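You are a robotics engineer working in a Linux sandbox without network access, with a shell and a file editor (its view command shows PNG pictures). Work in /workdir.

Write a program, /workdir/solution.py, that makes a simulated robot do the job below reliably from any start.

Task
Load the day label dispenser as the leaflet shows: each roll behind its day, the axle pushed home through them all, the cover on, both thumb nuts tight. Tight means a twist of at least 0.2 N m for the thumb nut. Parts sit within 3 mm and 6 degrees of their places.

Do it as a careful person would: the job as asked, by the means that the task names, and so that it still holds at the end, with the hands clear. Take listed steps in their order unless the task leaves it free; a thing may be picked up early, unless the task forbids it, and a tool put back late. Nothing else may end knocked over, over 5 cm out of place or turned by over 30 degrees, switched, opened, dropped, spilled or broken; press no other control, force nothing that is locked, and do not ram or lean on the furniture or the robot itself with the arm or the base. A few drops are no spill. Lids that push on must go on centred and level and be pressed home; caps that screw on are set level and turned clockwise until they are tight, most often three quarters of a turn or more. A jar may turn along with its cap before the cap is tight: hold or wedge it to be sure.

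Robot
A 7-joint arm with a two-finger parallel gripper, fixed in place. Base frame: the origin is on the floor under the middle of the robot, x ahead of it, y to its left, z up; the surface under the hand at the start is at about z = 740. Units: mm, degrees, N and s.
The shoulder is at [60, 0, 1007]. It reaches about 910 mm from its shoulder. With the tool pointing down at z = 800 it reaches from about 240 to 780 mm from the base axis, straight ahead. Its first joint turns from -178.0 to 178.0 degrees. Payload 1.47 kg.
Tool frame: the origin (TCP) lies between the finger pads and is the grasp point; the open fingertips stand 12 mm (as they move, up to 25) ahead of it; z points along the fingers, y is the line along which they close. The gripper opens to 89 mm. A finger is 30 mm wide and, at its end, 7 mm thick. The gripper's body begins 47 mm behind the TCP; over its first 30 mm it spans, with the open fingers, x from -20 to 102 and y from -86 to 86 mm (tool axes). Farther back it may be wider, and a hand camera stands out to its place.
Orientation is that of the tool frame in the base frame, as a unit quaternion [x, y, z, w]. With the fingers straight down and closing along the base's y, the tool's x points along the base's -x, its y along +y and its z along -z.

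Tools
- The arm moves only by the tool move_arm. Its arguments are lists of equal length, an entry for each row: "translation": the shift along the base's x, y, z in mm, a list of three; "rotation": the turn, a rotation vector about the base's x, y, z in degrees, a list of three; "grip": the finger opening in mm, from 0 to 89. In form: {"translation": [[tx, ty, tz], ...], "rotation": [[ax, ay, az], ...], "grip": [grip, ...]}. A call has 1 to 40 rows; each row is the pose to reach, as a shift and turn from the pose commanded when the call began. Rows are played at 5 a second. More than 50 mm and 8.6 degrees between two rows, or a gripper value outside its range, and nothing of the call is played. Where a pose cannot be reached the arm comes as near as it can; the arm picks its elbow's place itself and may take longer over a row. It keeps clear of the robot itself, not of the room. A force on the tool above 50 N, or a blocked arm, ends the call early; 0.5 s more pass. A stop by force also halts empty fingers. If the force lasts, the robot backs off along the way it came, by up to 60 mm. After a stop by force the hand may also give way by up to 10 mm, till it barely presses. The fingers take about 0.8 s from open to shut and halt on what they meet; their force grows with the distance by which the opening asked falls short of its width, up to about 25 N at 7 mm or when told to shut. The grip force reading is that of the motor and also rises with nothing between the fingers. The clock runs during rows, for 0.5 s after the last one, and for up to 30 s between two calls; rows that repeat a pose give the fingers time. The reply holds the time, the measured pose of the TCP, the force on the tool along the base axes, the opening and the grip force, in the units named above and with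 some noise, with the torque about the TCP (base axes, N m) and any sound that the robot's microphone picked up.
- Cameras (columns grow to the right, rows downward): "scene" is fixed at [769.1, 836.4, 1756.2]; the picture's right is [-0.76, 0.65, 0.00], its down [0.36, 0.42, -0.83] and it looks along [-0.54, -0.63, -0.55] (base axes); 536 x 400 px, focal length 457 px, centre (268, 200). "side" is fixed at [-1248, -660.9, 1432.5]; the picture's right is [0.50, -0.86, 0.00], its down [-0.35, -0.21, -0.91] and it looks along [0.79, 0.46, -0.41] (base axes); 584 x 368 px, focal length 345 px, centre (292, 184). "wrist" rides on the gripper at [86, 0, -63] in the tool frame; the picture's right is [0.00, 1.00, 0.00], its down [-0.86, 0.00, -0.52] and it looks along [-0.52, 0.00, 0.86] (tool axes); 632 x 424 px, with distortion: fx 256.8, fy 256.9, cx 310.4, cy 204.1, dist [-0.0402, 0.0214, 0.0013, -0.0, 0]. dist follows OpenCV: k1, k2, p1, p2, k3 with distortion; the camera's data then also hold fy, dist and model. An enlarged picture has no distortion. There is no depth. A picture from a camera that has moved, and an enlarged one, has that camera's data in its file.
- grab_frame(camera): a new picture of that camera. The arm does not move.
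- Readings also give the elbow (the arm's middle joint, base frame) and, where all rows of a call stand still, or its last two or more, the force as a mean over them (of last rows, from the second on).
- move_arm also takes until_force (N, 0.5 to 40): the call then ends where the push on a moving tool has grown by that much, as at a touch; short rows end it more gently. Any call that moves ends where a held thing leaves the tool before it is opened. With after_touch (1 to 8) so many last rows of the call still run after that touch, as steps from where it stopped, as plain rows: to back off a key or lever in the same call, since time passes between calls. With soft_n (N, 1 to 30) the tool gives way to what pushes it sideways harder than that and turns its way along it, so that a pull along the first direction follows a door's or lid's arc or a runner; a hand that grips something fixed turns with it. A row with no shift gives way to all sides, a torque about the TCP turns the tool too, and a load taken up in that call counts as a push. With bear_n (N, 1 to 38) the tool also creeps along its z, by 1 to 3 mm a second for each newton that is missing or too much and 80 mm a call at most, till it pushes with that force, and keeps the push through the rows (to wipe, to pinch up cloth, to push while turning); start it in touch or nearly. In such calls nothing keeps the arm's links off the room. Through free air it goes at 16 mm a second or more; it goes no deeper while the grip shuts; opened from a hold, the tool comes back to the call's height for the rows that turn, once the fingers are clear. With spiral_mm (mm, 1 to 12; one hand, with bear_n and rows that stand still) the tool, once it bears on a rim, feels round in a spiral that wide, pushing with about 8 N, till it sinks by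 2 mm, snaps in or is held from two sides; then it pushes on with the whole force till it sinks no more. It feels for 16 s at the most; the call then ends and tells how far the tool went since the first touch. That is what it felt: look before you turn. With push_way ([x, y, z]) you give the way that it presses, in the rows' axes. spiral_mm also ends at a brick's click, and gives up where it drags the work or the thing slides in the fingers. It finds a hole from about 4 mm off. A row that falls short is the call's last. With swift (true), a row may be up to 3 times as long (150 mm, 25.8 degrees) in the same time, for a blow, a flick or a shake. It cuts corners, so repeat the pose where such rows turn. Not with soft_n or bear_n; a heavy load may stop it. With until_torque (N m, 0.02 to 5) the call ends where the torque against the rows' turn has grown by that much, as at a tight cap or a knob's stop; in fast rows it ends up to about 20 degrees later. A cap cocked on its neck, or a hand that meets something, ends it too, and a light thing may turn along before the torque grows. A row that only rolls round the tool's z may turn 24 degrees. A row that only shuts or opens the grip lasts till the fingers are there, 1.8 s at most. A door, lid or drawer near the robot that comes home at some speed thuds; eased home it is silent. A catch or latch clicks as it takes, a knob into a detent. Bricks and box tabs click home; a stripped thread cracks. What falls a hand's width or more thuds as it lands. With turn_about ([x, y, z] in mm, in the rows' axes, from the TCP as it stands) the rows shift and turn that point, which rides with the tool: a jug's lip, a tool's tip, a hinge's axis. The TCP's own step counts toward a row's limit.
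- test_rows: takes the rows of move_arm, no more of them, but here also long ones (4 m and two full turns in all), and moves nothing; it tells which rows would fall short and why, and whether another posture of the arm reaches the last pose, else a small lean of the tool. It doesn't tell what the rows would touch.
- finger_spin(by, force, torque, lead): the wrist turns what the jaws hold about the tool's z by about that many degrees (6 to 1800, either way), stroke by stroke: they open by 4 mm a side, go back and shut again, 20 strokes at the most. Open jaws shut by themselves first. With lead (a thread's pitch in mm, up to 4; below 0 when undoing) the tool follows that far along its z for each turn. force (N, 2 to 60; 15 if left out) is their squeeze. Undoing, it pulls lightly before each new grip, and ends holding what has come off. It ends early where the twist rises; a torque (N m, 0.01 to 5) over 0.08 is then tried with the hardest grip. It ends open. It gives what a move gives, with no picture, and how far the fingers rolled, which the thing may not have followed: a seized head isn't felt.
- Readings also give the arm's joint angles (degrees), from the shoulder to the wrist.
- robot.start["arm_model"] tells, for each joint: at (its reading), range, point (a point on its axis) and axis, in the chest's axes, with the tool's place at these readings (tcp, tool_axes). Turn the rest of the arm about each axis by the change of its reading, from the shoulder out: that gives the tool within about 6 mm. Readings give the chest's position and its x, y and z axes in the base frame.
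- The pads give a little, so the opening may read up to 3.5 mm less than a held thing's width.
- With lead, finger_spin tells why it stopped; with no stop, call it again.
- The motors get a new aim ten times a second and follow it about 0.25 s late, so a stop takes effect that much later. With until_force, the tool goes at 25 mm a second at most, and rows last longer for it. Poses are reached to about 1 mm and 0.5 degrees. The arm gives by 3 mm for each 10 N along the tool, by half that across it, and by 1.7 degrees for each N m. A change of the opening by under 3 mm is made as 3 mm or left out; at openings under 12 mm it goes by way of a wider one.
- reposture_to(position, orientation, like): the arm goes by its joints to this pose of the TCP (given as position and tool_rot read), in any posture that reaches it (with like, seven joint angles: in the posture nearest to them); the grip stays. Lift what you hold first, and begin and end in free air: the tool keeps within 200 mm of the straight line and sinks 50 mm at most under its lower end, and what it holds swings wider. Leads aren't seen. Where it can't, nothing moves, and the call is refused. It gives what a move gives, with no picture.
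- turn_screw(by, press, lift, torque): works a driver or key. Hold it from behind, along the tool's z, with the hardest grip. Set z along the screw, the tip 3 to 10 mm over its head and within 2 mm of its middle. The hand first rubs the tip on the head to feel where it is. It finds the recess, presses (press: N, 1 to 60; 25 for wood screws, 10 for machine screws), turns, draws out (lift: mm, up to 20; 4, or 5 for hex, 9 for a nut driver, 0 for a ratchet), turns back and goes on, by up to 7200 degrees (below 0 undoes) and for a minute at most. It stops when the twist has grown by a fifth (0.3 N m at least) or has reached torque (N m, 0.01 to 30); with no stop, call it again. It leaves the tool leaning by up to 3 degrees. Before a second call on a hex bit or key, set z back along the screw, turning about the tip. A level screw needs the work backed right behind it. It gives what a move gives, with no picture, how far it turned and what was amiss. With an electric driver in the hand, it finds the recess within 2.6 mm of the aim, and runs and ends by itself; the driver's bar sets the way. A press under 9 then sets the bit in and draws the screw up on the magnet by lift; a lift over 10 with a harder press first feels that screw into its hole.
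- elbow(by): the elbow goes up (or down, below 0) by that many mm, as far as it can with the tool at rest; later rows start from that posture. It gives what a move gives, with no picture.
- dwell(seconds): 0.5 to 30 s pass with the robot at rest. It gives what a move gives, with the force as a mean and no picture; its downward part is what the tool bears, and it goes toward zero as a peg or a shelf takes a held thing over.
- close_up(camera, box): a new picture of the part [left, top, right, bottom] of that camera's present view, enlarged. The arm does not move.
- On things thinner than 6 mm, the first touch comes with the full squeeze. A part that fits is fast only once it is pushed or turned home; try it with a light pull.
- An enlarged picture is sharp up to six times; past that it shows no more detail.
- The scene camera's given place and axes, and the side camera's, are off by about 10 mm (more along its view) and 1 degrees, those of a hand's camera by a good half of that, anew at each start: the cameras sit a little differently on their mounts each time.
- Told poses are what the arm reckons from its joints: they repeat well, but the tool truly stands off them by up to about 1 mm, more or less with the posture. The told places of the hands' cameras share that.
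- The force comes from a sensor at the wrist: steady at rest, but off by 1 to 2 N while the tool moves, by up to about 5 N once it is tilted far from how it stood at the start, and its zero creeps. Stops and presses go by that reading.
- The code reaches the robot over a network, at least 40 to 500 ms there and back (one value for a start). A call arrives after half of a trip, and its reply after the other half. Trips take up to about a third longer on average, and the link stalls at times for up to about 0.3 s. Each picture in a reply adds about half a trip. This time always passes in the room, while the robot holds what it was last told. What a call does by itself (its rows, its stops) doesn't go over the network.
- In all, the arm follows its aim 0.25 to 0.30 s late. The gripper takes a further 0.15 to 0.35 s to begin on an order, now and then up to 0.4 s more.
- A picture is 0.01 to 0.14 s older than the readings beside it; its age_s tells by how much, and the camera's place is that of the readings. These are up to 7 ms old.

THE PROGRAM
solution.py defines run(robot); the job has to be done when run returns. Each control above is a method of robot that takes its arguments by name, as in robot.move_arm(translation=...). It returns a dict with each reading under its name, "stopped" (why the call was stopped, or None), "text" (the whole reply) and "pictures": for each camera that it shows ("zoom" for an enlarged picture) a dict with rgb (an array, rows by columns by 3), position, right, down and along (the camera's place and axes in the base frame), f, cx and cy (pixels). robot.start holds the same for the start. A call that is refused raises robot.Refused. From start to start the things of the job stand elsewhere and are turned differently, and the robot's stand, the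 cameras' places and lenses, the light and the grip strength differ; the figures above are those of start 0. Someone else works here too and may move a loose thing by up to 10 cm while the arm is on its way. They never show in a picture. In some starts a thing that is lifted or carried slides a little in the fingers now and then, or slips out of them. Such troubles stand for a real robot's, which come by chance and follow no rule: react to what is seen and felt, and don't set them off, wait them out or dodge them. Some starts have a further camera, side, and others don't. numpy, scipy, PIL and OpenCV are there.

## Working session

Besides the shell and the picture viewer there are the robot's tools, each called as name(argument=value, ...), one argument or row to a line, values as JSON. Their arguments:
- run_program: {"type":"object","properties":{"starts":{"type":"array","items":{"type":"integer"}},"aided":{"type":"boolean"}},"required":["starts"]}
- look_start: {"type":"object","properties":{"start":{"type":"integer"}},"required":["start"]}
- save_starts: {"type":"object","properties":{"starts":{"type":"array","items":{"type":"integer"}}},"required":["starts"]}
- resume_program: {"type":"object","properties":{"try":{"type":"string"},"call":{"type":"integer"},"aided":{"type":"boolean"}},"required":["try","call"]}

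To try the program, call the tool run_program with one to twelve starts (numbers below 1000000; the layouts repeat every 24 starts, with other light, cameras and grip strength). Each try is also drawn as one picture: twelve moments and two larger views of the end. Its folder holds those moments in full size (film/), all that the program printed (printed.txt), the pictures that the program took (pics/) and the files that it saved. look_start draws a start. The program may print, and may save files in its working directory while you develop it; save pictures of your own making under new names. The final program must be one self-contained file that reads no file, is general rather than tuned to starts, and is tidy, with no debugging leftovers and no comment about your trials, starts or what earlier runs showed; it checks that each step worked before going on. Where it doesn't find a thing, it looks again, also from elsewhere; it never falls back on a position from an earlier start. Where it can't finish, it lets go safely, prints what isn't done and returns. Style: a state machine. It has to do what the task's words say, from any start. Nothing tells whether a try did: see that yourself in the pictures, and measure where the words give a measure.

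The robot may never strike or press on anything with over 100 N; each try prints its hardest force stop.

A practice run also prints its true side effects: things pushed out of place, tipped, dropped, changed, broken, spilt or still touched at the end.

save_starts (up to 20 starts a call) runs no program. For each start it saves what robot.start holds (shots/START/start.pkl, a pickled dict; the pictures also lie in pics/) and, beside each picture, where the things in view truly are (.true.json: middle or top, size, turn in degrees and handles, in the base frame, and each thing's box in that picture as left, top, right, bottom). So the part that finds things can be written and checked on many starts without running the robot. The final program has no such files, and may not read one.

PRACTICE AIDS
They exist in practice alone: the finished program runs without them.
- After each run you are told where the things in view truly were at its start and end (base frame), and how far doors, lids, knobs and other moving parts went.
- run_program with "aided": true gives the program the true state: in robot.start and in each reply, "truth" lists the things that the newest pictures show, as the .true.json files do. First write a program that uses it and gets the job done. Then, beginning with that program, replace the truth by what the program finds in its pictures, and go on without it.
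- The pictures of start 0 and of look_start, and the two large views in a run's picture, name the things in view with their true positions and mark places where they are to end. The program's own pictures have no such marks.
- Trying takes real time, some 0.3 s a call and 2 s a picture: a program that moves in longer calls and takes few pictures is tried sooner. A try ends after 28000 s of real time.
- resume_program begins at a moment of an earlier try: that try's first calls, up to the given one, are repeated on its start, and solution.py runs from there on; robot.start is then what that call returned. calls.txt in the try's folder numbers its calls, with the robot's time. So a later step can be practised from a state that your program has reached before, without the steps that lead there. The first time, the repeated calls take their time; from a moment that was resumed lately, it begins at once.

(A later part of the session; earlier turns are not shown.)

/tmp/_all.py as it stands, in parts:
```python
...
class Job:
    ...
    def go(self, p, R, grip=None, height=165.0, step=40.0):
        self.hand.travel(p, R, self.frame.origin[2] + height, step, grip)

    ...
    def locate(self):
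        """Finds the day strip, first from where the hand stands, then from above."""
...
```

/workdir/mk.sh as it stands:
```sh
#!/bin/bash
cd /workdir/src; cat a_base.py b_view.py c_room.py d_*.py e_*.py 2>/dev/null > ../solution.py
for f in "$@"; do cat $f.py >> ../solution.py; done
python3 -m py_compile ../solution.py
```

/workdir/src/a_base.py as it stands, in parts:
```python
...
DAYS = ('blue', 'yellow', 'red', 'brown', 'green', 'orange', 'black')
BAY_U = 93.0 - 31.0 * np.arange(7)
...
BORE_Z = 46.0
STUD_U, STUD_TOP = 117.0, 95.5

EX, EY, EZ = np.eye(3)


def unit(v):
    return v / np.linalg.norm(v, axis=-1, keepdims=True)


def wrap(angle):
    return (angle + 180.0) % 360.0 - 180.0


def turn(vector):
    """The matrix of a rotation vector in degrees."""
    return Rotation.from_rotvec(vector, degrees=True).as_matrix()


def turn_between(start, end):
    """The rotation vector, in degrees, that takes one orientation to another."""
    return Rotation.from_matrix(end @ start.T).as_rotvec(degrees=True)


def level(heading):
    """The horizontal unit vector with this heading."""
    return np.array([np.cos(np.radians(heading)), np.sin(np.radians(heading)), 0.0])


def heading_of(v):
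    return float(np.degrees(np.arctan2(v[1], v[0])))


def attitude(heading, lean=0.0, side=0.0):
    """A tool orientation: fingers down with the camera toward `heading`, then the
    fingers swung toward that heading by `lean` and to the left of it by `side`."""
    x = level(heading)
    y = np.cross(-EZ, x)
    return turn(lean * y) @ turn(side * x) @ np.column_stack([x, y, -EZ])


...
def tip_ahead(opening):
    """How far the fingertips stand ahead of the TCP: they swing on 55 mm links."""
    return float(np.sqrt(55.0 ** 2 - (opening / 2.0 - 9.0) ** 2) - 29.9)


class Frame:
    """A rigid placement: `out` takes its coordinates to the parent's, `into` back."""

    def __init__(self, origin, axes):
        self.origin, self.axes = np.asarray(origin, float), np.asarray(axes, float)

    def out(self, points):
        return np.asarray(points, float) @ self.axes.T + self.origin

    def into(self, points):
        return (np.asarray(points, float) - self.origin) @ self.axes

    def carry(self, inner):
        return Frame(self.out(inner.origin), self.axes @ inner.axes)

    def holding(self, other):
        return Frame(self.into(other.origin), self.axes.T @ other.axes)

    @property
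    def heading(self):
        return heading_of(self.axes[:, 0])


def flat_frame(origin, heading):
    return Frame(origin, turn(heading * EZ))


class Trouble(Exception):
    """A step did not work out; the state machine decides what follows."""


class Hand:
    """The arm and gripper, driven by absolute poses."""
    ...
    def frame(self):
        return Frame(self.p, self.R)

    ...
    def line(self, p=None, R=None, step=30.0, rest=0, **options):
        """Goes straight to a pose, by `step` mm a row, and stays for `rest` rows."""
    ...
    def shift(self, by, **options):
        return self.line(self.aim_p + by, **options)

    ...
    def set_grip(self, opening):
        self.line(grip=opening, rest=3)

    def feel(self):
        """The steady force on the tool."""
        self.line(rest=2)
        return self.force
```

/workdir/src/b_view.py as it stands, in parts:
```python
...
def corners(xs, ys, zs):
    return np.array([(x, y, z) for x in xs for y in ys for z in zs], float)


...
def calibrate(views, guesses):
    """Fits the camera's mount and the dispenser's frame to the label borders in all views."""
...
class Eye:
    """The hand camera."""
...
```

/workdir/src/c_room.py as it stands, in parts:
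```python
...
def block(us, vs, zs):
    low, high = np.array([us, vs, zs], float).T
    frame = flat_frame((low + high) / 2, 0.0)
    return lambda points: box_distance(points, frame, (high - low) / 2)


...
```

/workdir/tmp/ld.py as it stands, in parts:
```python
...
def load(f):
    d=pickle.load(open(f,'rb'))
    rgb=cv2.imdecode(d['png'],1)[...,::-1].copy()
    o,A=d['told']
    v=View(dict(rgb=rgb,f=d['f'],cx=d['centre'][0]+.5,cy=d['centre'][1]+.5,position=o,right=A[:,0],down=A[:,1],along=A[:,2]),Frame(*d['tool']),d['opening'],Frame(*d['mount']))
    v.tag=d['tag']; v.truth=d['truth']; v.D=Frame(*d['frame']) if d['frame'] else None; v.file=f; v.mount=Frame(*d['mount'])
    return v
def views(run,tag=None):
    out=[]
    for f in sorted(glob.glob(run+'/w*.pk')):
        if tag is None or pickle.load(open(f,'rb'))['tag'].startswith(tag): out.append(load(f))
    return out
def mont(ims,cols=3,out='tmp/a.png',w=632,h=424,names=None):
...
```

```bash
cd /workdir && cat src/c_room.py src/e_job.py src/dev.py src/x1.py tmp/ld.py
```

```text
def box_distance(points, frame, half):
    q = np.abs(frame.into(points)) - half
    return np.linalg.norm(np.maximum(q, 0.0), axis=-1) + np.minimum(q.max(-1), 0.0)


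def drum_distance(points, frame, radius, half):
    """Distance to a cylinder about the frame's first axis."""
    q = frame.into(points)
    q = np.stack([np.abs(q[..., 0]) - half, np.hypot(q[..., 1], q[..., 2]) - radius], -1)
    return np.linalg.norm(np.maximum(q, 0.0), axis=-1) + np.minimum(q.max(-1), 0.0)


def block(us, vs, zs):
    low, high = np.array([us, vs, zs], float).T
    frame = flat_frame((low + high) / 2, 0.0)
    return lambda points: box_distance(points, frame, (high - low) / 2)


def leaflet_distance(points):
    """The room behind the dispenser that is left to the leaflet on its easel."""
    face = (points[..., 1] + 140.0) * 0.83 + points[..., 2] * 0.56
    return np.maximum(np.maximum(face, points[..., 2] - 275.0), -400.0 - points[..., 0])


FIXTURES = [block((-122.5, 122.5), (-36, 56), (0, BASE_TOP)),
            block((-WALL_IN, WALL_IN), (-22.5, 22.5), (0, 36)),
            block((WALL_IN, WALL_OUT), (-WALL_HALF, WALL_HALF), (0, WALL_TOP)),
            block((-WALL_OUT, -WALL_IN), (-WALL_HALF, WALL_HALF), (0, WALL_TOP)),
            block((STUD_U - 3, STUD_U + 3), (-3, 3), (0, STUD_TOP)),
            block((-STUD_U - 3, -STUD_U + 3), (-3, 3), (0, STUD_TOP)),
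            leaflet_distance]


def skin(xs, ys, zs, gap):
    """Points over the surface of a box."""
    spans = [np.linspace(a, b, int(np.ceil(abs(b - a) / gap)) + 1) for a, b in (xs, ys, zs)]
    grid = np.stack(np.meshgrid(*spans, indexing='ij'), -1)
    inner = np.zeros(grid.shape[:3], bool)
    inner[1:-1, 1:-1, 1:-1] = True
    return grid[~inner]


HAND_BODY = np.vstack([skin((-20, 20), (-50, 50), (-77, -47), 8), skin((-30, 30), (-52, 52), (-110, -77), 12),
                       skin((-52, 42), (-45, 45), (-150, -90), 14), skin((-45, 45), (-58, 45), (-290, -150), 22),
                       skin((70, 104), (-16, 16), (-84, -48), 8), skin((35, 80), (-8, 8), (-120, -78), 12)])


def hand_points(opening):
    """Points over the gripper and wrist, in the tool frame."""
    tip, inner = tip_ahead(opening), opening / 2.0
    finger = [skin((-15, 15), (inner, inner + 7), (tip - 42, tip), 4)]
    for up, out in ((8, 12), (18, 14), (30, 18), (42, 23), (54, 28), (62, 37), (70, 45), (85, 42)):
        finger.append(skin((-8, 8), (inner + 7, inner + out), (tip - up, tip - up), 6))
    finger = np.vstack(finger)
    return np.vstack([finger, finger * [1, -1, 1], HAND_BODY])


def clearance(points, obstacles):
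    """How far points of the dispenser frame stay from the obstacles."""
    return min(float(distance(points).min()) for distance in obstacles)


class Job:
    def __init__(self, robot):
        self.robot = robot
        self.hand = Hand(robot)
        self.eye = Eye(robot, self.hand)
        self.frame = None

    def clear_at(self, p, R, opening=OPEN, obstacles=FIXTURES):
        return clearance(self.frame.into(Frame(p, R).out(hand_points(opening))), obstacles)

    def go(self, p, R, grip=None, height=165.0, step=40.0):
        self.hand.travel(p, R, self.frame.origin[2] + height, step, grip)

    def vantage(self, target, distance, sight=-EZ, heading=None, off_axis=12.0):
        """A safe pose that shows the target (dispenser frame), as nearly along `sight` as can be."""
        target = self.frame.out(target)
        sight = self.frame.axes @ unit(np.asarray(sight, float))
        options = []
        for roll in range(-135, 136, 15):
            for lean in range(-10, 61, 10):
                for side in (-20, -10, 0, 10, 20):
                    R = attitude(azimuth(target) + roll, lean, side)
                    p = viewpoint(target, distance, R, off_axis)
                    if in_reach(p, R, 3.0):
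                        off = np.degrees(np.arccos(np.clip(unit(target - p - R @ LENS) @ sight, -1, 1)))
                        want = heading_of(self.hand.R[:, 0]) if heading is None else self.frame.heading + heading
                        twist = abs(wrap(azimuth(target) + roll - want))
                        options.append((off + (0.08 if heading is None else 0.5) * twist + 0.2 * abs(side), p, R))
        for _, p, R in sorted(options, key=lambda option: option[0]):
            if self.frame.into(p)[2] > 105.0 and self.clear_at(p, R) > 25.0:
                return p, R
        raise Trouble('no place from which to look')

    def locate(self):
        """Finds the day strip, first from where the hand stands, then from above."""
        hand = self.hand
        everywhere = np.arange(0.0, 360.0, 5.0)

        def search():
            view = self.eye.look()
            return find_strip(view, np.append(view.camera.origin[:2], TABLE_NOMINAL), 600.0, everywhere, 4.0)

        score, guess = search()
        first = azimuth(guess.origin if score > 0.12 else hand.p)
        radius = np.linalg.norm((guess.origin - SHOULDER)[:2]) if score > 0.35 else 560.0
        for offset in (0, 35, -35, 70, -70, 105, -105):
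            R = attitude(first + offset, 25.0)
            p = SHOULDER + np.clip(radius - 80.0, 420.0, 600.0) * level(first + offset)
            p[2] = TABLE_NOMINAL + 345.0
            hand.travel(p, R, p[2], grip=OPEN)
            score, guess = search()
            if score > 0.45:
                view = self.eye.look(guess.out(corners((-170, 170), (-10, 100), (BASE_TOP,))))
                score, self.frame = find_strip(view, guess.origin, 170.0, guess.heading + np.arange(-6, 7), 1.5)
                if score > 0.5:
                    return 'calibrate'
        raise Trouble('the dispenser was not found')

    def calibrate(self):
        """Views the day strip from all round, for the camera's mount and the dispenser's frame."""
        strip = np.array([0.0, LABEL_V, BASE_TOP])
        outward = wrap(azimuth(self.frame.origin) - self.frame.heading)
        views, guesses = [], []
        for roll, distance, sight, off_axis in ((0, 230, (0, -0.1, -1), 5), (60, 330, (0.5, 0, -1), 18),
                                                (130, 210, (0, -0.6, -1), 0), (90, 220, (-0.4, -0.1, -1), 12),
                                                (0, 320, (0, 0.2, -1), 22), (-60, 210, (0.3, -0.5, -1), 10),
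                                                (-130, 300, (0, -0.3, -1), 5), (-90, 220, (0, 0.1, -1), 15)):
            self.go(*self.vantage(strip, distance, sight, outward + roll, off_axis), height=220.0)
            view = self.eye.look(self.frame.out(corners((-120, 120), (25, 63), (BASE_TOP,))))
            score, guess = find_strip(view, self.frame.out(strip * [1, 1, 0]), 125.0,
                                      self.frame.heading + np.arange(-3, 3.1, 0.5), 1.0)
            if score > 0.2 and np.linalg.norm(guess.origin - self.frame.origin) < 25.0:
                views.append(view)
                guesses.append(guess)
        if len(views) < 5:
            raise Trouble('the day strip was not seen from enough sides')
        mount, frame, error, count = calibrate(views, guesses)
        if error > 0.25 or count < 300:
            raise Trouble('the views of the day strip do not agree')
        self.eye.mount, self.frame = mount, frame
        print('calibrated: %d border points, %.2f mm apart' % (count, error))
        return 'survey'


# ---- development only ----
import pickle, time, traceback
np.set_printoptions(precision=2, suppress=True, linewidth=160)
class Spy:
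    def __init__(s, robot):
        s._r = robot; s.start = robot.start; s.Refused = robot.Refused; s.truth = {}; s.n = 0; s.t = 0; s.last = robot.start; s.verbose = False
        s.take(robot.start)
    def take(s, r):
        nuts = 0
        for t in r.get('truth') or []:
            k = t['name']
            if k == 'thumb nut':
                k = k + str(nuts); nuts += 1
            s.truth[k] = t
        s.fresh = r.get('truth')
        if 't' in r: s.t = r['t']; s.last = r
    def __getattr__(s, k):
        f = getattr(s._r, k)
        def call(**kw):
            r = f(**kw); s.n += 1; s.take(r)
            if k not in ('close_up', 'grab_frame', 'test_rows'):
                extra = {a: b for a, b in r.items() if a not in ('stopped', 'text', 't', 'position', 'tool_rot', 'force', 'moment', 'grip_width', 'grip_force', 'joint angles', 'elbow', "joints allow a turn about the tool's z of", 'chest position', 'chest axes', 'truth', 'pictures', 'mean force')}
                if s.verbose or extra or r['stopped']:
                    J = JOB[0]
                    p = np.array(r['position']); F = np.array(r.get('mean force', r['force'])); M = np.array(r['moment'])
                    if J and J.frame is not None: p = J.frame.into(p); F = F @ J.frame.axes; M = M @ J.frame.axes
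                    print(f"   [{s.n} t={s.t}] {k} p={p} F={F} M={M} w={r['grip_width']} gf={r['grip_force']}", r['stopped'] or '', extra or '')
            return r
        return call
JOB = [None]; TAG = ['']
_look = Eye.look
def look(self, points=None):
    v = _look(self, points)
    J = JOB[0]; v.n = self.robot.n
    fr = lambda f: None if f is None else (f.origin, f.axes)
    ok, jpg = cv2.imencode('.png', v.rgb[..., ::-1])
    pickle.dump(dict(png=jpg, f=v.f, centre=v.centre, told=fr(v.told), tool=fr(v.tool), opening=v.opening, mount=fr(self.mount), frame=fr(J.frame), truth=self.robot.fresh, tag=TAG[0]), open('w%04d.pk' % self.robot.n, 'wb'))
    return v
Eye.look = look
def truth_frame(th):
    red = np.array(th['red label roll']['centre']); br = np.array(th['brown label roll']['centre'])
    h = round(heading_of(br - red) / 45) * 45
    o = red + 374 * level(h) - 35 * level(h + 90); o[2] = 740
    return flat_frame(o, h)
def tell(J, *names):
    for t in J.robot.fresh or []:
        if any(n in t['name'] for n in names):
            print('   TRUE', t['name'], J.frame.into(t['centre']), 'yaw', round(wrap(t['yaw'] - J.frame.heading), 1), 'tilt', t['tilt'], t['foot_top_z'], {k: v for k, v in t.items() if k not in ('name', 'centre', 'size', 'yaw', 'tilt', 'foot_top_z')} or '')
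def run(robot):
    robot = Spy(robot)
    J = Job(robot); JOB[0] = J
    TAG[0] = 'locate'; J.locate(); print('t', robot.t)
    T = truth_frame(robot.truth)
    print('coarse', T.into(J.frame.origin), wrap(J.frame.heading - T.heading))
    TAG[0] = 'calib'; J.calibrate(); print('t', robot.t)
    print('fine', T.into(J.frame.origin), wrap(J.frame.heading - T.heading), 'mount', J.eye.mount.origin, turn_between(np.eye(3), J.eye.mount.axes))
    TAG[0] = 'survey'
    for tgt in ((-270, 60, 0), (0, 60, 0)):
        J.go(*J.vantage(np.array(tgt, float), 430, off_axis=10), height=220)
        J.eye.look()
        J.eye.look(J.frame.out(np.array(tgt) + corners((-170, 170), (-170, 170), (0,))))
    for k, t in list(robot.truth.items()):
        if k in ('black label roll', 'brown label roll', 'orange label roll', 'thumb nut0', 'axle rod', 'clear cover'):
            TAG[0] = k
            c = J.frame.into(t['centre']); big = k in ('axle rod', 'clear cover')
            J.go(*J.vantage(c, 260 if big else 200, heading=0, off_axis=18))
            h = 140 if big else 45
            J.eye.look(J.frame.out(c + corners((-h, h), (-h, h), (0,))))
    print('t', robot.t)
import sys,pickle,json,glob,time,os
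os.chdir('/workdir')
_src=''.join(open(f).read() for f in ['src/a_base.py','src/b_view.py','src/c_room.py']+sorted(glob.glob('src/d_*.py'))+sorted(glob.glob('src/e_*.py')))
open('/tmp/_all.py','w').write(_src)
exec(compile(_src,'/tmp/_all.py','exec'))
np.set_printoptions(precision=2,suppress=True,linewidth=170)
def load(f):
    d=pickle.load(open(f,'rb'))
    rgb=cv2.imdecode(d['png'],1)[...,::-1].copy()
    o,A=d['told']
    v=View(dict(rgb=rgb,f=d['f'],cx=d['centre'][0]+.5,cy=d['centre'][1]+.5,position=o,right=A[:,0],down=A[:,1],along=A[:,2]),Frame(*d['tool']),d['opening'],Frame(*d['mount']))
    v.tag=d['tag']; v.truth=d['truth']; v.D=Frame(*d['frame']) if d['frame'] else None; v.file=f; v.mount=Frame(*d['mount'])
    return v
def views(run,tag=None):
    out=[]
    for f in sorted(glob.glob(run+'/w*.pk')):
        if tag is None or pickle.load(open(f,'rb'))['tag'].startswith(tag): out.append(load(f))
    return out
def mont(ims,cols=3,out='tmp/a.png',w=632,h=424,names=None):
    L=[]
    for i,im in enumerate(ims):
        if hasattr(im,'rgb'): nm=im.file[5:].replace('.pk','')+' '+im.tag; im=im.rgb
        else: nm=names[i] if names else ''
        if im.dtype!=np.uint8: im=(np.clip(np.nan_to_num(im.astype(float)),0,1)*255).astype(np.uint8)
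        if im.ndim==2: im=np.dstack([im]*3)
        im=np.ascontiguousarray(im[...,::-1]); c=np.zeros((h,w,3),np.uint8); s=min(w/im.shape[1],h/im.shape[0])
        if abs(s-1)>0.01: im=cv2.resize(im,None,fx=s,fy=s,interpolation=cv2.INTER_AREA if s<1 else cv2.INTER_CUBIC)
        im=im[:h,:w]; c[:im.shape[0],:im.shape[1]]=im
        cv2.putText(c,nm,(3,12),0,0.42,(255,0,255),1); L.append(c)
    while len(L)%cols: L.append(np.zeros((h,w,3),np.uint8))
    cv2.imwrite(out,np.vstack([np.hstack(L[i:i+cols]) for i in range(0,len(L),cols)]))
```

View /workdir/start0/pics/000_scene.png

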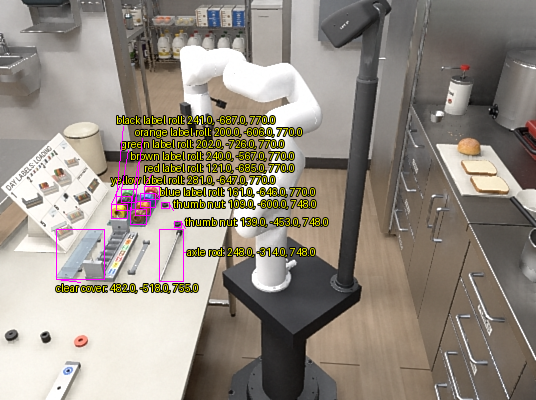

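```bash
cd /workdir && cat > /tmp/q.py <<'E'
exec(open('tmp/ld.py').read())
V=[]
for s in (1,5,13):
    V+=views('runs/007_start%d'%s,'survey')[0::2]
mont(V,2)
print(V[0].truth)
E
python3 /tmp/q.py
```

```text
[{'name': 'blue label roll', 'centre': [570.0, -343.0, 770.0], 'size': [52.0, 52.0, 25.0], 'yaw': 0.0, 'tilt': 90, 'foot_top_z': [742.0, 798.0]}, {'name': 'yellow label roll', 'centre': [656.0, -259.0, 770.0], 'size': [52.0, 52.0, 25.0], 'yaw': 0.0, 'tilt': 90, 'foot_top_z': [742.0, 798.0]}, {'name': 'red label roll', 'centre': [570.0, -399.0, 770.0], 'size': [52.0, 52.0, 25.0], 'yaw': 0.0, 'tilt': 90, 'foot_top_z': [742.0, 798.0]}, {'name': 'brown label roll', 'centre': [570.0, -231.0, 770.0], 'size': [52.0, 52.0, 25.0], 'yaw': 0.0, 'tilt': 90, 'foot_top_z': [742.0, 798.0]}, {'name': 'green label roll', 'centre': [656.0, -371.0, 770.0], 'size': [52.0, 52.0, 25.0], 'yaw': 0.0, 'tilt': 90, 'foot_top_z': [742.0, 798.0]}, {'name': 'orange label roll', 'centre': [570.0, -287.0, 770.0], 'size': [52.0, 52.0, 25.0], 'yaw': 0.0, 'tilt': 90, 'foot_top_z': [742.0, 798.0]}, {'name': 'black label roll', 'centre': [656.0, -315.0, 770.0], 'size': [52.0, 52.0, 25.0], 'yaw': 0.0, 'tilt': 90, 'foot_top_z': [742.0, 798.0]}, {'name': 'axle rod', 'centre': [421.0, -94.0, 748.0], 'size': [262.0, 22.0, 22.0], 'yaw': 22.0, 'tilt': 1, 'foot_top_z': [734.0, 762.0]}, {'name': 'clear cover', 'centre': [691.0, 57.0, 755.0], 'size': [260.0, 56.0, 6.0], 'yaw': -79.0, 'tilt': 0, 'foot_top_z': [752.0, 758.0]}, {'name': 'thumb nut', 'centre': [473.0, -265.0, 748.0], 'size': [27.0, 27.0, 16.0], 'yaw': -72.0, 'tilt': 0, 'foot_top_z': [740.0, 756.0]}, {'name': 'thumb nut', 'centre': [380.0, -232.0, 748.0], 'size': [27.0, 27.0, 16.0], 'yaw': -95.0, 'tilt': 0, 'foot_top_z': [740.0, 756.0]}]
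```

View /workdir/tmp/a.png

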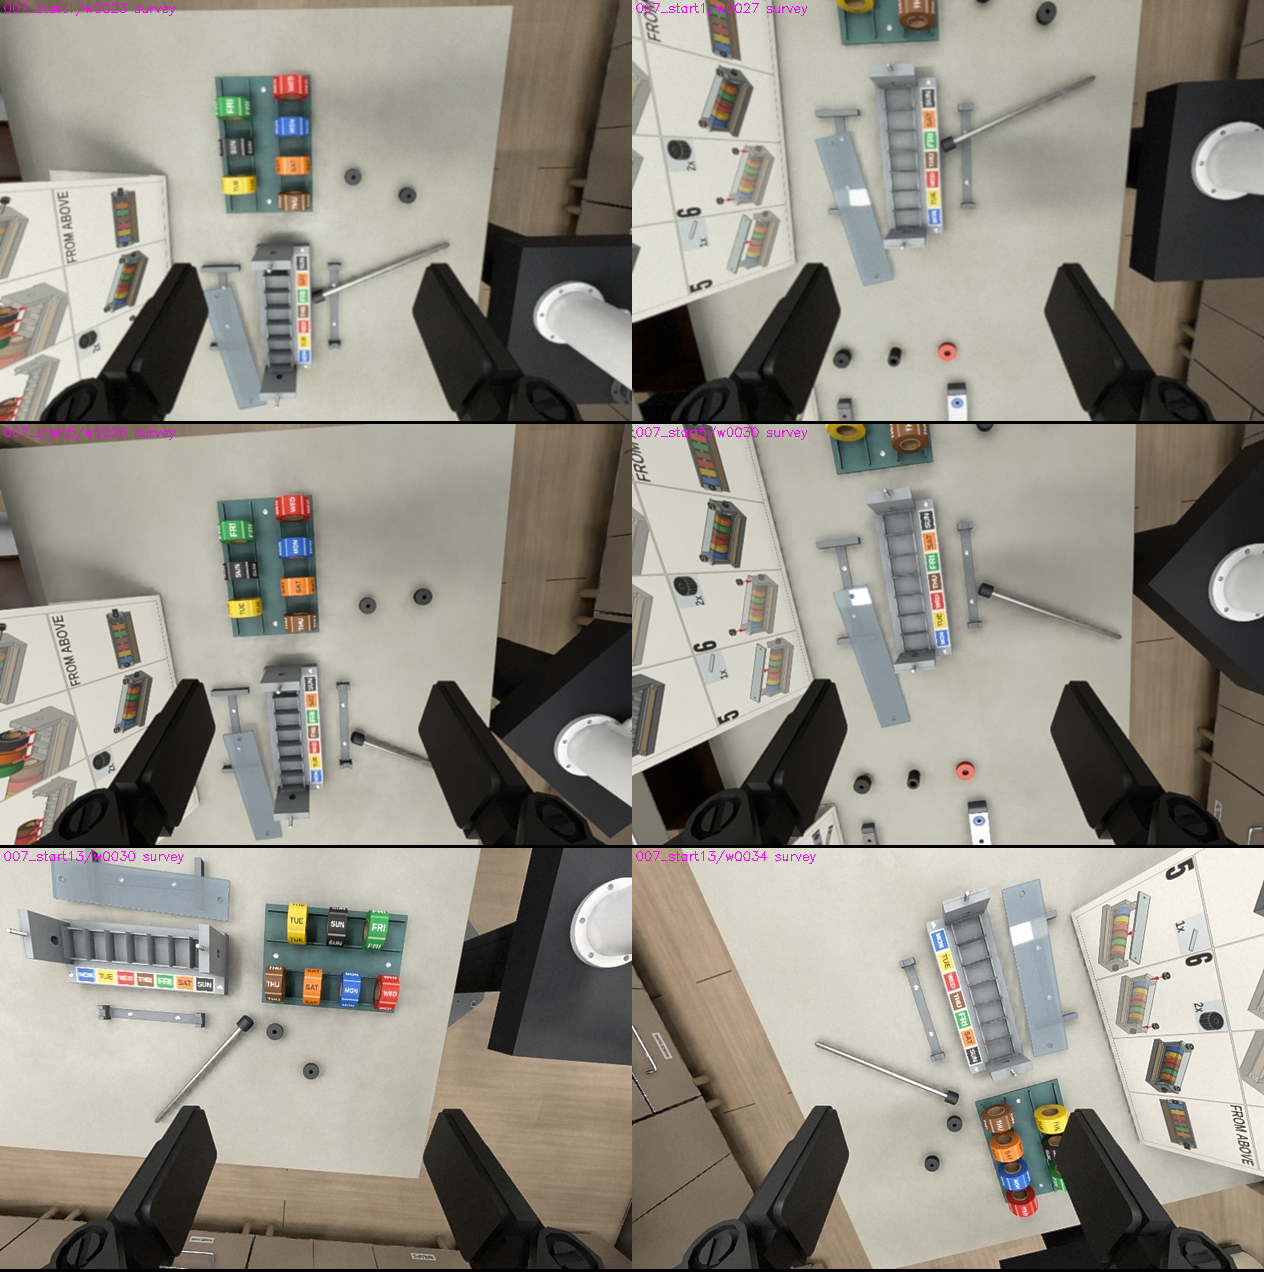

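```bash
cd /workdir && cat > /tmp/q.py <<'E'
exec(open('tmp/ld.py').read())
def plan(v,u0,u1,v0,v1,z,res=0.4):
    us=np.arange(u0,u1,res); vs=np.arange(v1,v0,-res)
    im=np.nan_to_num(v.plan(v.rgb,v.D,us,vs,z)).astype(np.uint8).copy()
    for u in range(int(np.ceil(u0/20))*20,u1,20):
        x=int((u-u0)/res); cv2.line(im,(x,0),(x,8),(255,0,0)); cv2.putText(im,str(u),(x-12,18),0,0.3,(255,0,0))
    for w in range(int(np.ceil(v0/20))*20,v1,20):
        y=int((v1-w)/res); cv2.line(im,(0,y),(8,y),(255,0,0)); cv2.putText(im,str(w),(10,y+3),0,0.3,(255,0,0))
    return im
a=views('runs/007_start5','survey'); b=views('runs/007_start13','survey')
for v in a+b: print(v.D.into(v.camera.origin))
mont([plan(a[1],-420,-168,-110,90,4),plan(b[1],-420,-168,-110,90,4),plan(a[3],-126,126,-150,-50,12),plan(b[3],-126,126,50,150,10)],2,h=500)
E
python3 /tmp/q.py
```

```text
[-275.13   57.08  426.61]
[-275.34   57.15  426.71]
[ -5.58  55.95 427.58]
[ -5.58  55.95 427.58]
[-265.99   53.39  424.61]
[-265.79   53.39  424.51]
[  7.13  60.19 423.82]
[  7.13  60.19 423.72]
```

View /workdir/tmp/a.png

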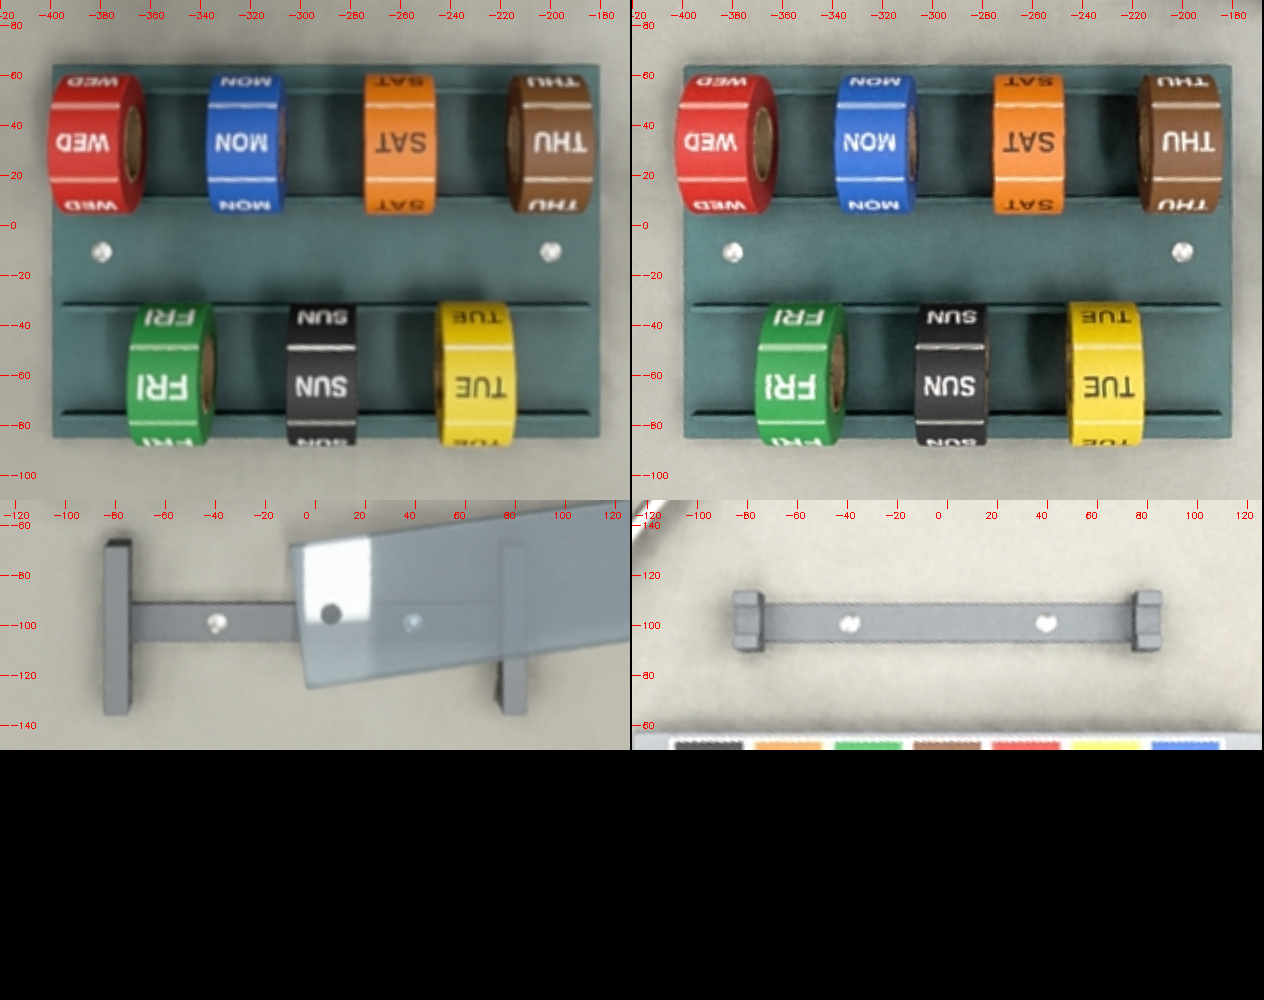

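```bash
cd /workdir && python3 - <<'E'
import re
s=open('src/a_base.py').read()
s=s.replace('''STUD_U, STUD_TOP = 117.0, 95.5
''','''STUD_U, STUD_TOP = 117.0, 95.5

# The loose parts.
ROLL_R, ROLL_HALF, CORE_R = 26.0, 12.5, 12.5
AXLE_HALF, ROD_R, KNOB_R, KNOB_LENGTH = 131.0, 5.0, 11.0, 16.0
COVER_HALF = np.array([130.0, 28.0, 3.0])
NUT_R, NUT_HALF = 13.5, 8.0
''')
s=s.replace('''    @property
    def heading(self):
        return heading_of(self.axes[:, 0])
''','''    def inverse(self):
        return Frame(self.into(np.zeros(3)), self.axes.T)

    def moved(self, by):
        return Frame(self.origin + by, self.axes)

    def backed(self, distance):
        return self.moved(-distance * self.axes[:, 2])

    def spun(self, vector):
        """Turned about its own origin, by a rotation vector in its own axes."""
        return Frame(self.origin, self.axes @ turn(vector))

    @property
    def heading(self):
        return heading_of(self.axes[:, 0])
''')
s=s.replace('''class Trouble(''','''def axis_frame(origin, axis):
    """The frame with this first axis whose second axis is level."""
    x = unit(np.asarray(axis, float))
    y = unit(np.cross(EZ, x)) if abs(x[2]) < 0.999 else unit(EY - x * x[1])
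    return Frame(origin, np.column_stack([x, y, np.cross(x, y)]))


class Trouble(''')
open('src/a_base.py','w').write(s)
s=open('src/c_room.py').read()
s=s.replace('''            leaflet_distance]
''','''            block((-400, -179), (-86, 65), (0, 5)),                             # the rolls' tray
            *[block((-396, -183), (v - 2, v + 2), (0, 14)) for v in (-73, -30, 12, 56)],
            block((-75, 75), (-107, -91), (0, 5)),                              # the cover's rest
            *[block((u - 5, u + 5), (-136, -66), (0, 12)) for u in (-80, 80)],
            block((-75, 75), (93, 109), (0, 5)),                                # the axle's rest
            *[block((u - 6, u + 6), (89, 113), (0, 22)) for u in (-80, 80)],
            leaflet_distance,
            lambda points: points[..., 2] + 0.5]
''')
open('src/c_room.py','w').write(s)
E
cat > src/dev.py <<'E'


# ---- development only ----
import pickle, time, traceback, sys, os, glob, builtins
np.set_printoptions(precision=2, suppress=True, linewidth=160)
_log = open('log.txt', 'w', buffering=1)
say = builtins.print
def print(*a, **k):
    say(*a, file=_log, **k)
class Spy:
    def __init__(s, robot):
        s._r = robot; s.start = robot.start; s.Refused = robot.Refused; s.truth = {}; s.n = 0; s.t = 0; s.last = robot.start; s.verbose = True
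        s.take(robot.start)
    def take(s, r):
        nuts = 0
        for t in r.get('truth') or []:
            k = t['name']
            if k == 'thumb nut':
                k = k + str(nuts); nuts += 1
            s.truth[k] = t
        s.fresh = r.get('truth')
        if 't' in r: s.t = r['t']; s.last = r
    def __getattr__(s, k):
        f = getattr(s._r, k)
        def call(**kw):
            r = f(**kw); s.n += 1; s.take(r)
            if k not in ('close_up', 'grab_frame', 'test_rows'):
                extra = {a: b for a, b in r.items() if a not in ('stopped', 'text', 't', 'position', 'tool_rot', 'force', 'moment', 'grip_width', 'grip_force', 'joint angles', 'elbow', "joints allow a turn about the tool's z of", 'chest position', 'chest axes', 'truth', 'pictures', 'mean force')}
                if s.verbose or extra or r['stopped']:
                    J = JOB[0]
                    p = np.array(r['position']); F = np.array(r.get('mean force', r['force'])); M = np.array(r['moment'])
                    if J and J.frame is not None: p = J.frame.into(p); F = F @ J.frame.axes; M = M @ J.frame.axes
                    o = {a: b for a, b in kw.items() if a not in ('translation', 'rotation', 'grip', 'push_way')}
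                    print(f"   [{s.n} t={s.t}] {k if k != 'move_arm' else len(kw['grip'])} {o or ''} p={p.round(1)} F={F.round(1)} M={M} w={r['grip_width']} gf={r['grip_force']}", r['stopped'] or '', extra or '', 'SHORT' if 'out of reach' in r['text'] else '')
            return r
        return call
JOB = [None]; TAG = ['']
_look = Eye.look
def look(self, points=None):
    v = _look(self, points)
    J = JOB[0]; v.n = self.robot.n; v.truth = self.robot.fresh
    fr = lambda f: None if f is None else (f.origin, f.axes)
    ok, jpg = cv2.imencode('.png', v.rgb[..., ::-1])
    pickle.dump(dict(png=jpg, f=v.f, centre=v.centre, told=fr(v.told), tool=fr(v.tool), opening=v.opening, mount=fr(self.mount), frame=fr(J.frame), truth=self.robot.fresh, tag=TAG[0]), open('w%04d.pk' % self.robot.n, 'wb'))
    return v
Eye.look = look
def truth_frame(th):
    red = np.array(th['red label roll']['centre']); br = np.array(th['brown label roll']['centre'])
    h = round(heading_of(br - red) / 45) * 45
    o = red + 374 * level(h) - 35 * level(h + 90); o[2] = 740
    return flat_frame(o, h)
def tell(J, *names):
    for t in J.robot.fresh or []:
        if any(n in t['name'] for n in names):
            print('   TRUE', t['name'], J.frame.into(t['centre']).round(1), 'yaw', round(wrap(t['yaw'] - J.frame.heading), 1), 'tilt', t['tilt'], t['foot_top_z'], {k: v for k, v in t.items() if k not in ('name', 'centre', 'size', 'yaw', 'tilt', 'foot_top_z')} or '')
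def peek(J, *names):
    """fresh truth of everything via the scene camera"""
    J.robot.grab_frame(camera='scene'); tell(J, *names)
def flat(o):
    if isinstance(o, Frame): return ('F', o.origin, o.axes)
    if isinstance(o, dict): return {k: flat(v) for k, v in o.items()}
    if isinstance(o, list): return [flat(v) for v in o]
    if type(o).__name__ == 'Part': return ('P', flat(o.__dict__))
    return o
def unflat(o):
    if isinstance(o, tuple) and len(o) == 3 and isinstance(o[0], str) and o[0] == 'F': return Frame(o[1], o[2])
    if isinstance(o, tuple) and len(o) == 2 and isinstance(o[0], str) and o[0] == 'P':
        p = Part.__new__(Part); p.__dict__.update(unflat(o[1])); return p
    if isinstance(o, dict): return {k: unflat(v) for k, v in o.items()}
    if isinstance(o, list): return [unflat(v) for v in o]
    return o
def checkpoint(J, state):
    J.hand.line(rest=0)
    d = dict(job=flat({k: v for k, v in J.__dict__.items() if k not in ('robot', 'hand', 'eye')}), eye=flat({k: v for k, v in J.eye.__dict__.items() if k not in ('robot', 'hand')}),
             aim=(J.hand.aim_p, J.hand.aim_R, J.hand.grip), n=J.robot.n, state=state, t=J.robot.t, p=J.hand.p, truth=J.robot.truth)
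    pickle.dump(d, open('c%04d.ck' % J.robot.n, 'wb')); print('CHECKPOINT', state, J.robot.n, J.robot.t)
def make(robot):
    """a fresh job, or the one whose checkpoint matches the resumed moment"""
    robot = Spy(robot)
    if robot.start['t'] < 1:
        J = Job(robot); JOB[0] = J; return J, 'locate'
    best = None
    for f in sorted(glob.glob('/workdir/runs/*/c*.ck'), reverse=True):
        d = pickle.load(open(f, 'rb'))
        e = abs(d['t'] - robot.start['t']) * 0.02 + np.abs(d['p'] - robot.start['position']).max()
        if best is None or e < best[0]: best = (e, f, d)
    e, f, d = best; say('resume from', f, e)
    J = Job.__new__(Job); JOB[0] = J; J.robot = robot; J.hand = Hand(robot); J.hand.aim_p, J.hand.aim_R, J.hand.grip = d['aim']
    J.eye = Eye.__new__(Eye); J.eye.__dict__.update(unflat(d['eye'])); J.eye.robot, J.eye.hand = robot, J.hand
    J.__dict__.update(unflat(d['job'])); robot.n = d['n']; robot.truth = {**d['truth'], **robot.truth}
    return J, d['state']
E
cat > src/x2.py <<'E'
def to(J, tool, **k):
    t = J.frame.carry(tool); return J.hand.line(t.origin, t.axes, **k)
def goto(J, tool, **k):
    t = J.frame.carry(tool); return J.go(t.origin, t.axes, **k)
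def tool_now(J): return J.frame.holding(J.hand.frame)
def run(robot):
    J, state = make(robot); robot = J.robot; H = J.hand
    if state == 'locate':
        robot.verbose = False
        TAG[0] = 'locate'; J.locate(); TAG[0] = 'calib'; J.calibrate()
        T = truth_frame(robot.truth)
        print('fine', T.into(J.frame.origin), wrap(J.frame.heading - T.heading), 'mount', J.eye.mount.origin, turn_between(np.eye(3), J.eye.mount.axes))
        robot.verbose = True
        checkpoint(J, 'rolls')
    for name, u in zip(DAYS, BAY_U):
        TAG[0] = 'hover ' + name
        c = J.frame.into(robot.truth[name + ' label roll']['centre'])
        R = attitude(0.0)
        off = -2.0 if u > 90 else 2.0 if u < -90 else 0.0
        g = Frame(off * EX + EZ * (tip_ahead(52) - 11), R)
        goto(J, g.moved(c).backed(75), grip=68)
        J.eye.look(J.frame.out(c + corners((-45, 45), (-45, 45), (0,)))); tell(J, name)
        c = J.frame.into(robot.truth[name + ' label roll']['centre'])
        to(J, g.moved(c).backed(45), rest=1)
        to(J, g.moved(c), step=10, rest=2)
        H.set_grip(46)
        TAG[0] = 'held ' + name
        H.shift(EZ * 60, step=15, rest=2)
        place = g.moved([u, 0, BORE_Z])
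        goto(J, place.moved(EZ * 45), height=125)
        J.eye.look(H.frame.out(corners((-30, 30), (-35, 35), (-20, 40)))); tell(J, name)
        to(J, place.moved(EZ * 5), step=8, rest=2, until_force=5)
        to(J, place.moved(EZ * -3), step=1, until_force=3)
        H.feel()
        H.set_grip(64)
        H.shift(EZ * 70, step=15, rest=1)
        TAG[0] = 'placed ' + name
        J.eye.look(J.frame.out(corners((u - 40, u + 40), (-35, 35), (20, 72)))); tell(J, name)
    checkpoint(J, 'axle')
E
./mk.sh dev x2
```

```text
(no output)
```

run_program(
  starts=[1],
  aided=true,
)

```text
start 1: the program ran to its end; ended at 227 s after 129 calls; force stops 0; side effects: none; picture: runs/008_start1/film.png
truly, at the start (base frame, mm): blue label roll middle [570.0, -343.0, 770.0], turned 0.0 degrees; yellow label roll middle [656.0, -259.0, 770.0], turned 0.0 degrees; red label roll middle [570.0, -399.0, 770.0], turned 0.0 degrees; brown label roll middle [570.0, -231.0, 770.0], turned 0.0 degrees; green label roll middle [656.0, -371.0, 770.0], turned 0.0 degrees; orange label roll middle [570.0, -287.0, 770.0], turned 0.0 degrees; black label roll middle [656.0, -315.0, 770.0], turned 0.0 degrees; axle rod middle [421.0, -94.0, 748.0], turned 22.0 degrees; clear cover middle [691.0, 57.0, 755.0], turned -79.0 degrees; thumb nut middle [473.0, -265.0, 748.0], turned -72.0 degrees; thumb nut middle [380.0, -232.0, 748.0], turned -95.0 degrees
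truly, at the end (base frame, mm): blue label roll middle [603.0, 67.0, 786.0], turned 0.0 degrees; yellow label roll middle [603.0, 38.0, 786.0], turned 0.0 degrees; red label roll middle [603.0, 8.0, 786.0], turned -13.0 degrees; brown label roll middle [605.0, -22.0, 797.0], turned -59.0 degrees; green label roll middle [604.0, -54.0, 786.0], turned -8.0 degrees; orange label roll middle [605.0, -87.0, 797.0], turned -65.0 degrees; black label roll middle [605.0, -109.0, 826.0], turned -91.0 degrees; axle rod middle [421.0, -94.0, 748.0], turned 22.0 degrees; clear cover middle [691.0, 57.0, 755.0], turned -79.0 degrees; thumb nut middle [473.0, -265.0, 748.0], turned -72.0 degrees; thumb nut middle [380.0, -232.0, 748.0], turned -95.0 degrees; day label leaflet middle [895.0, -69.0, 873.0], turned -94.0 degrees
```

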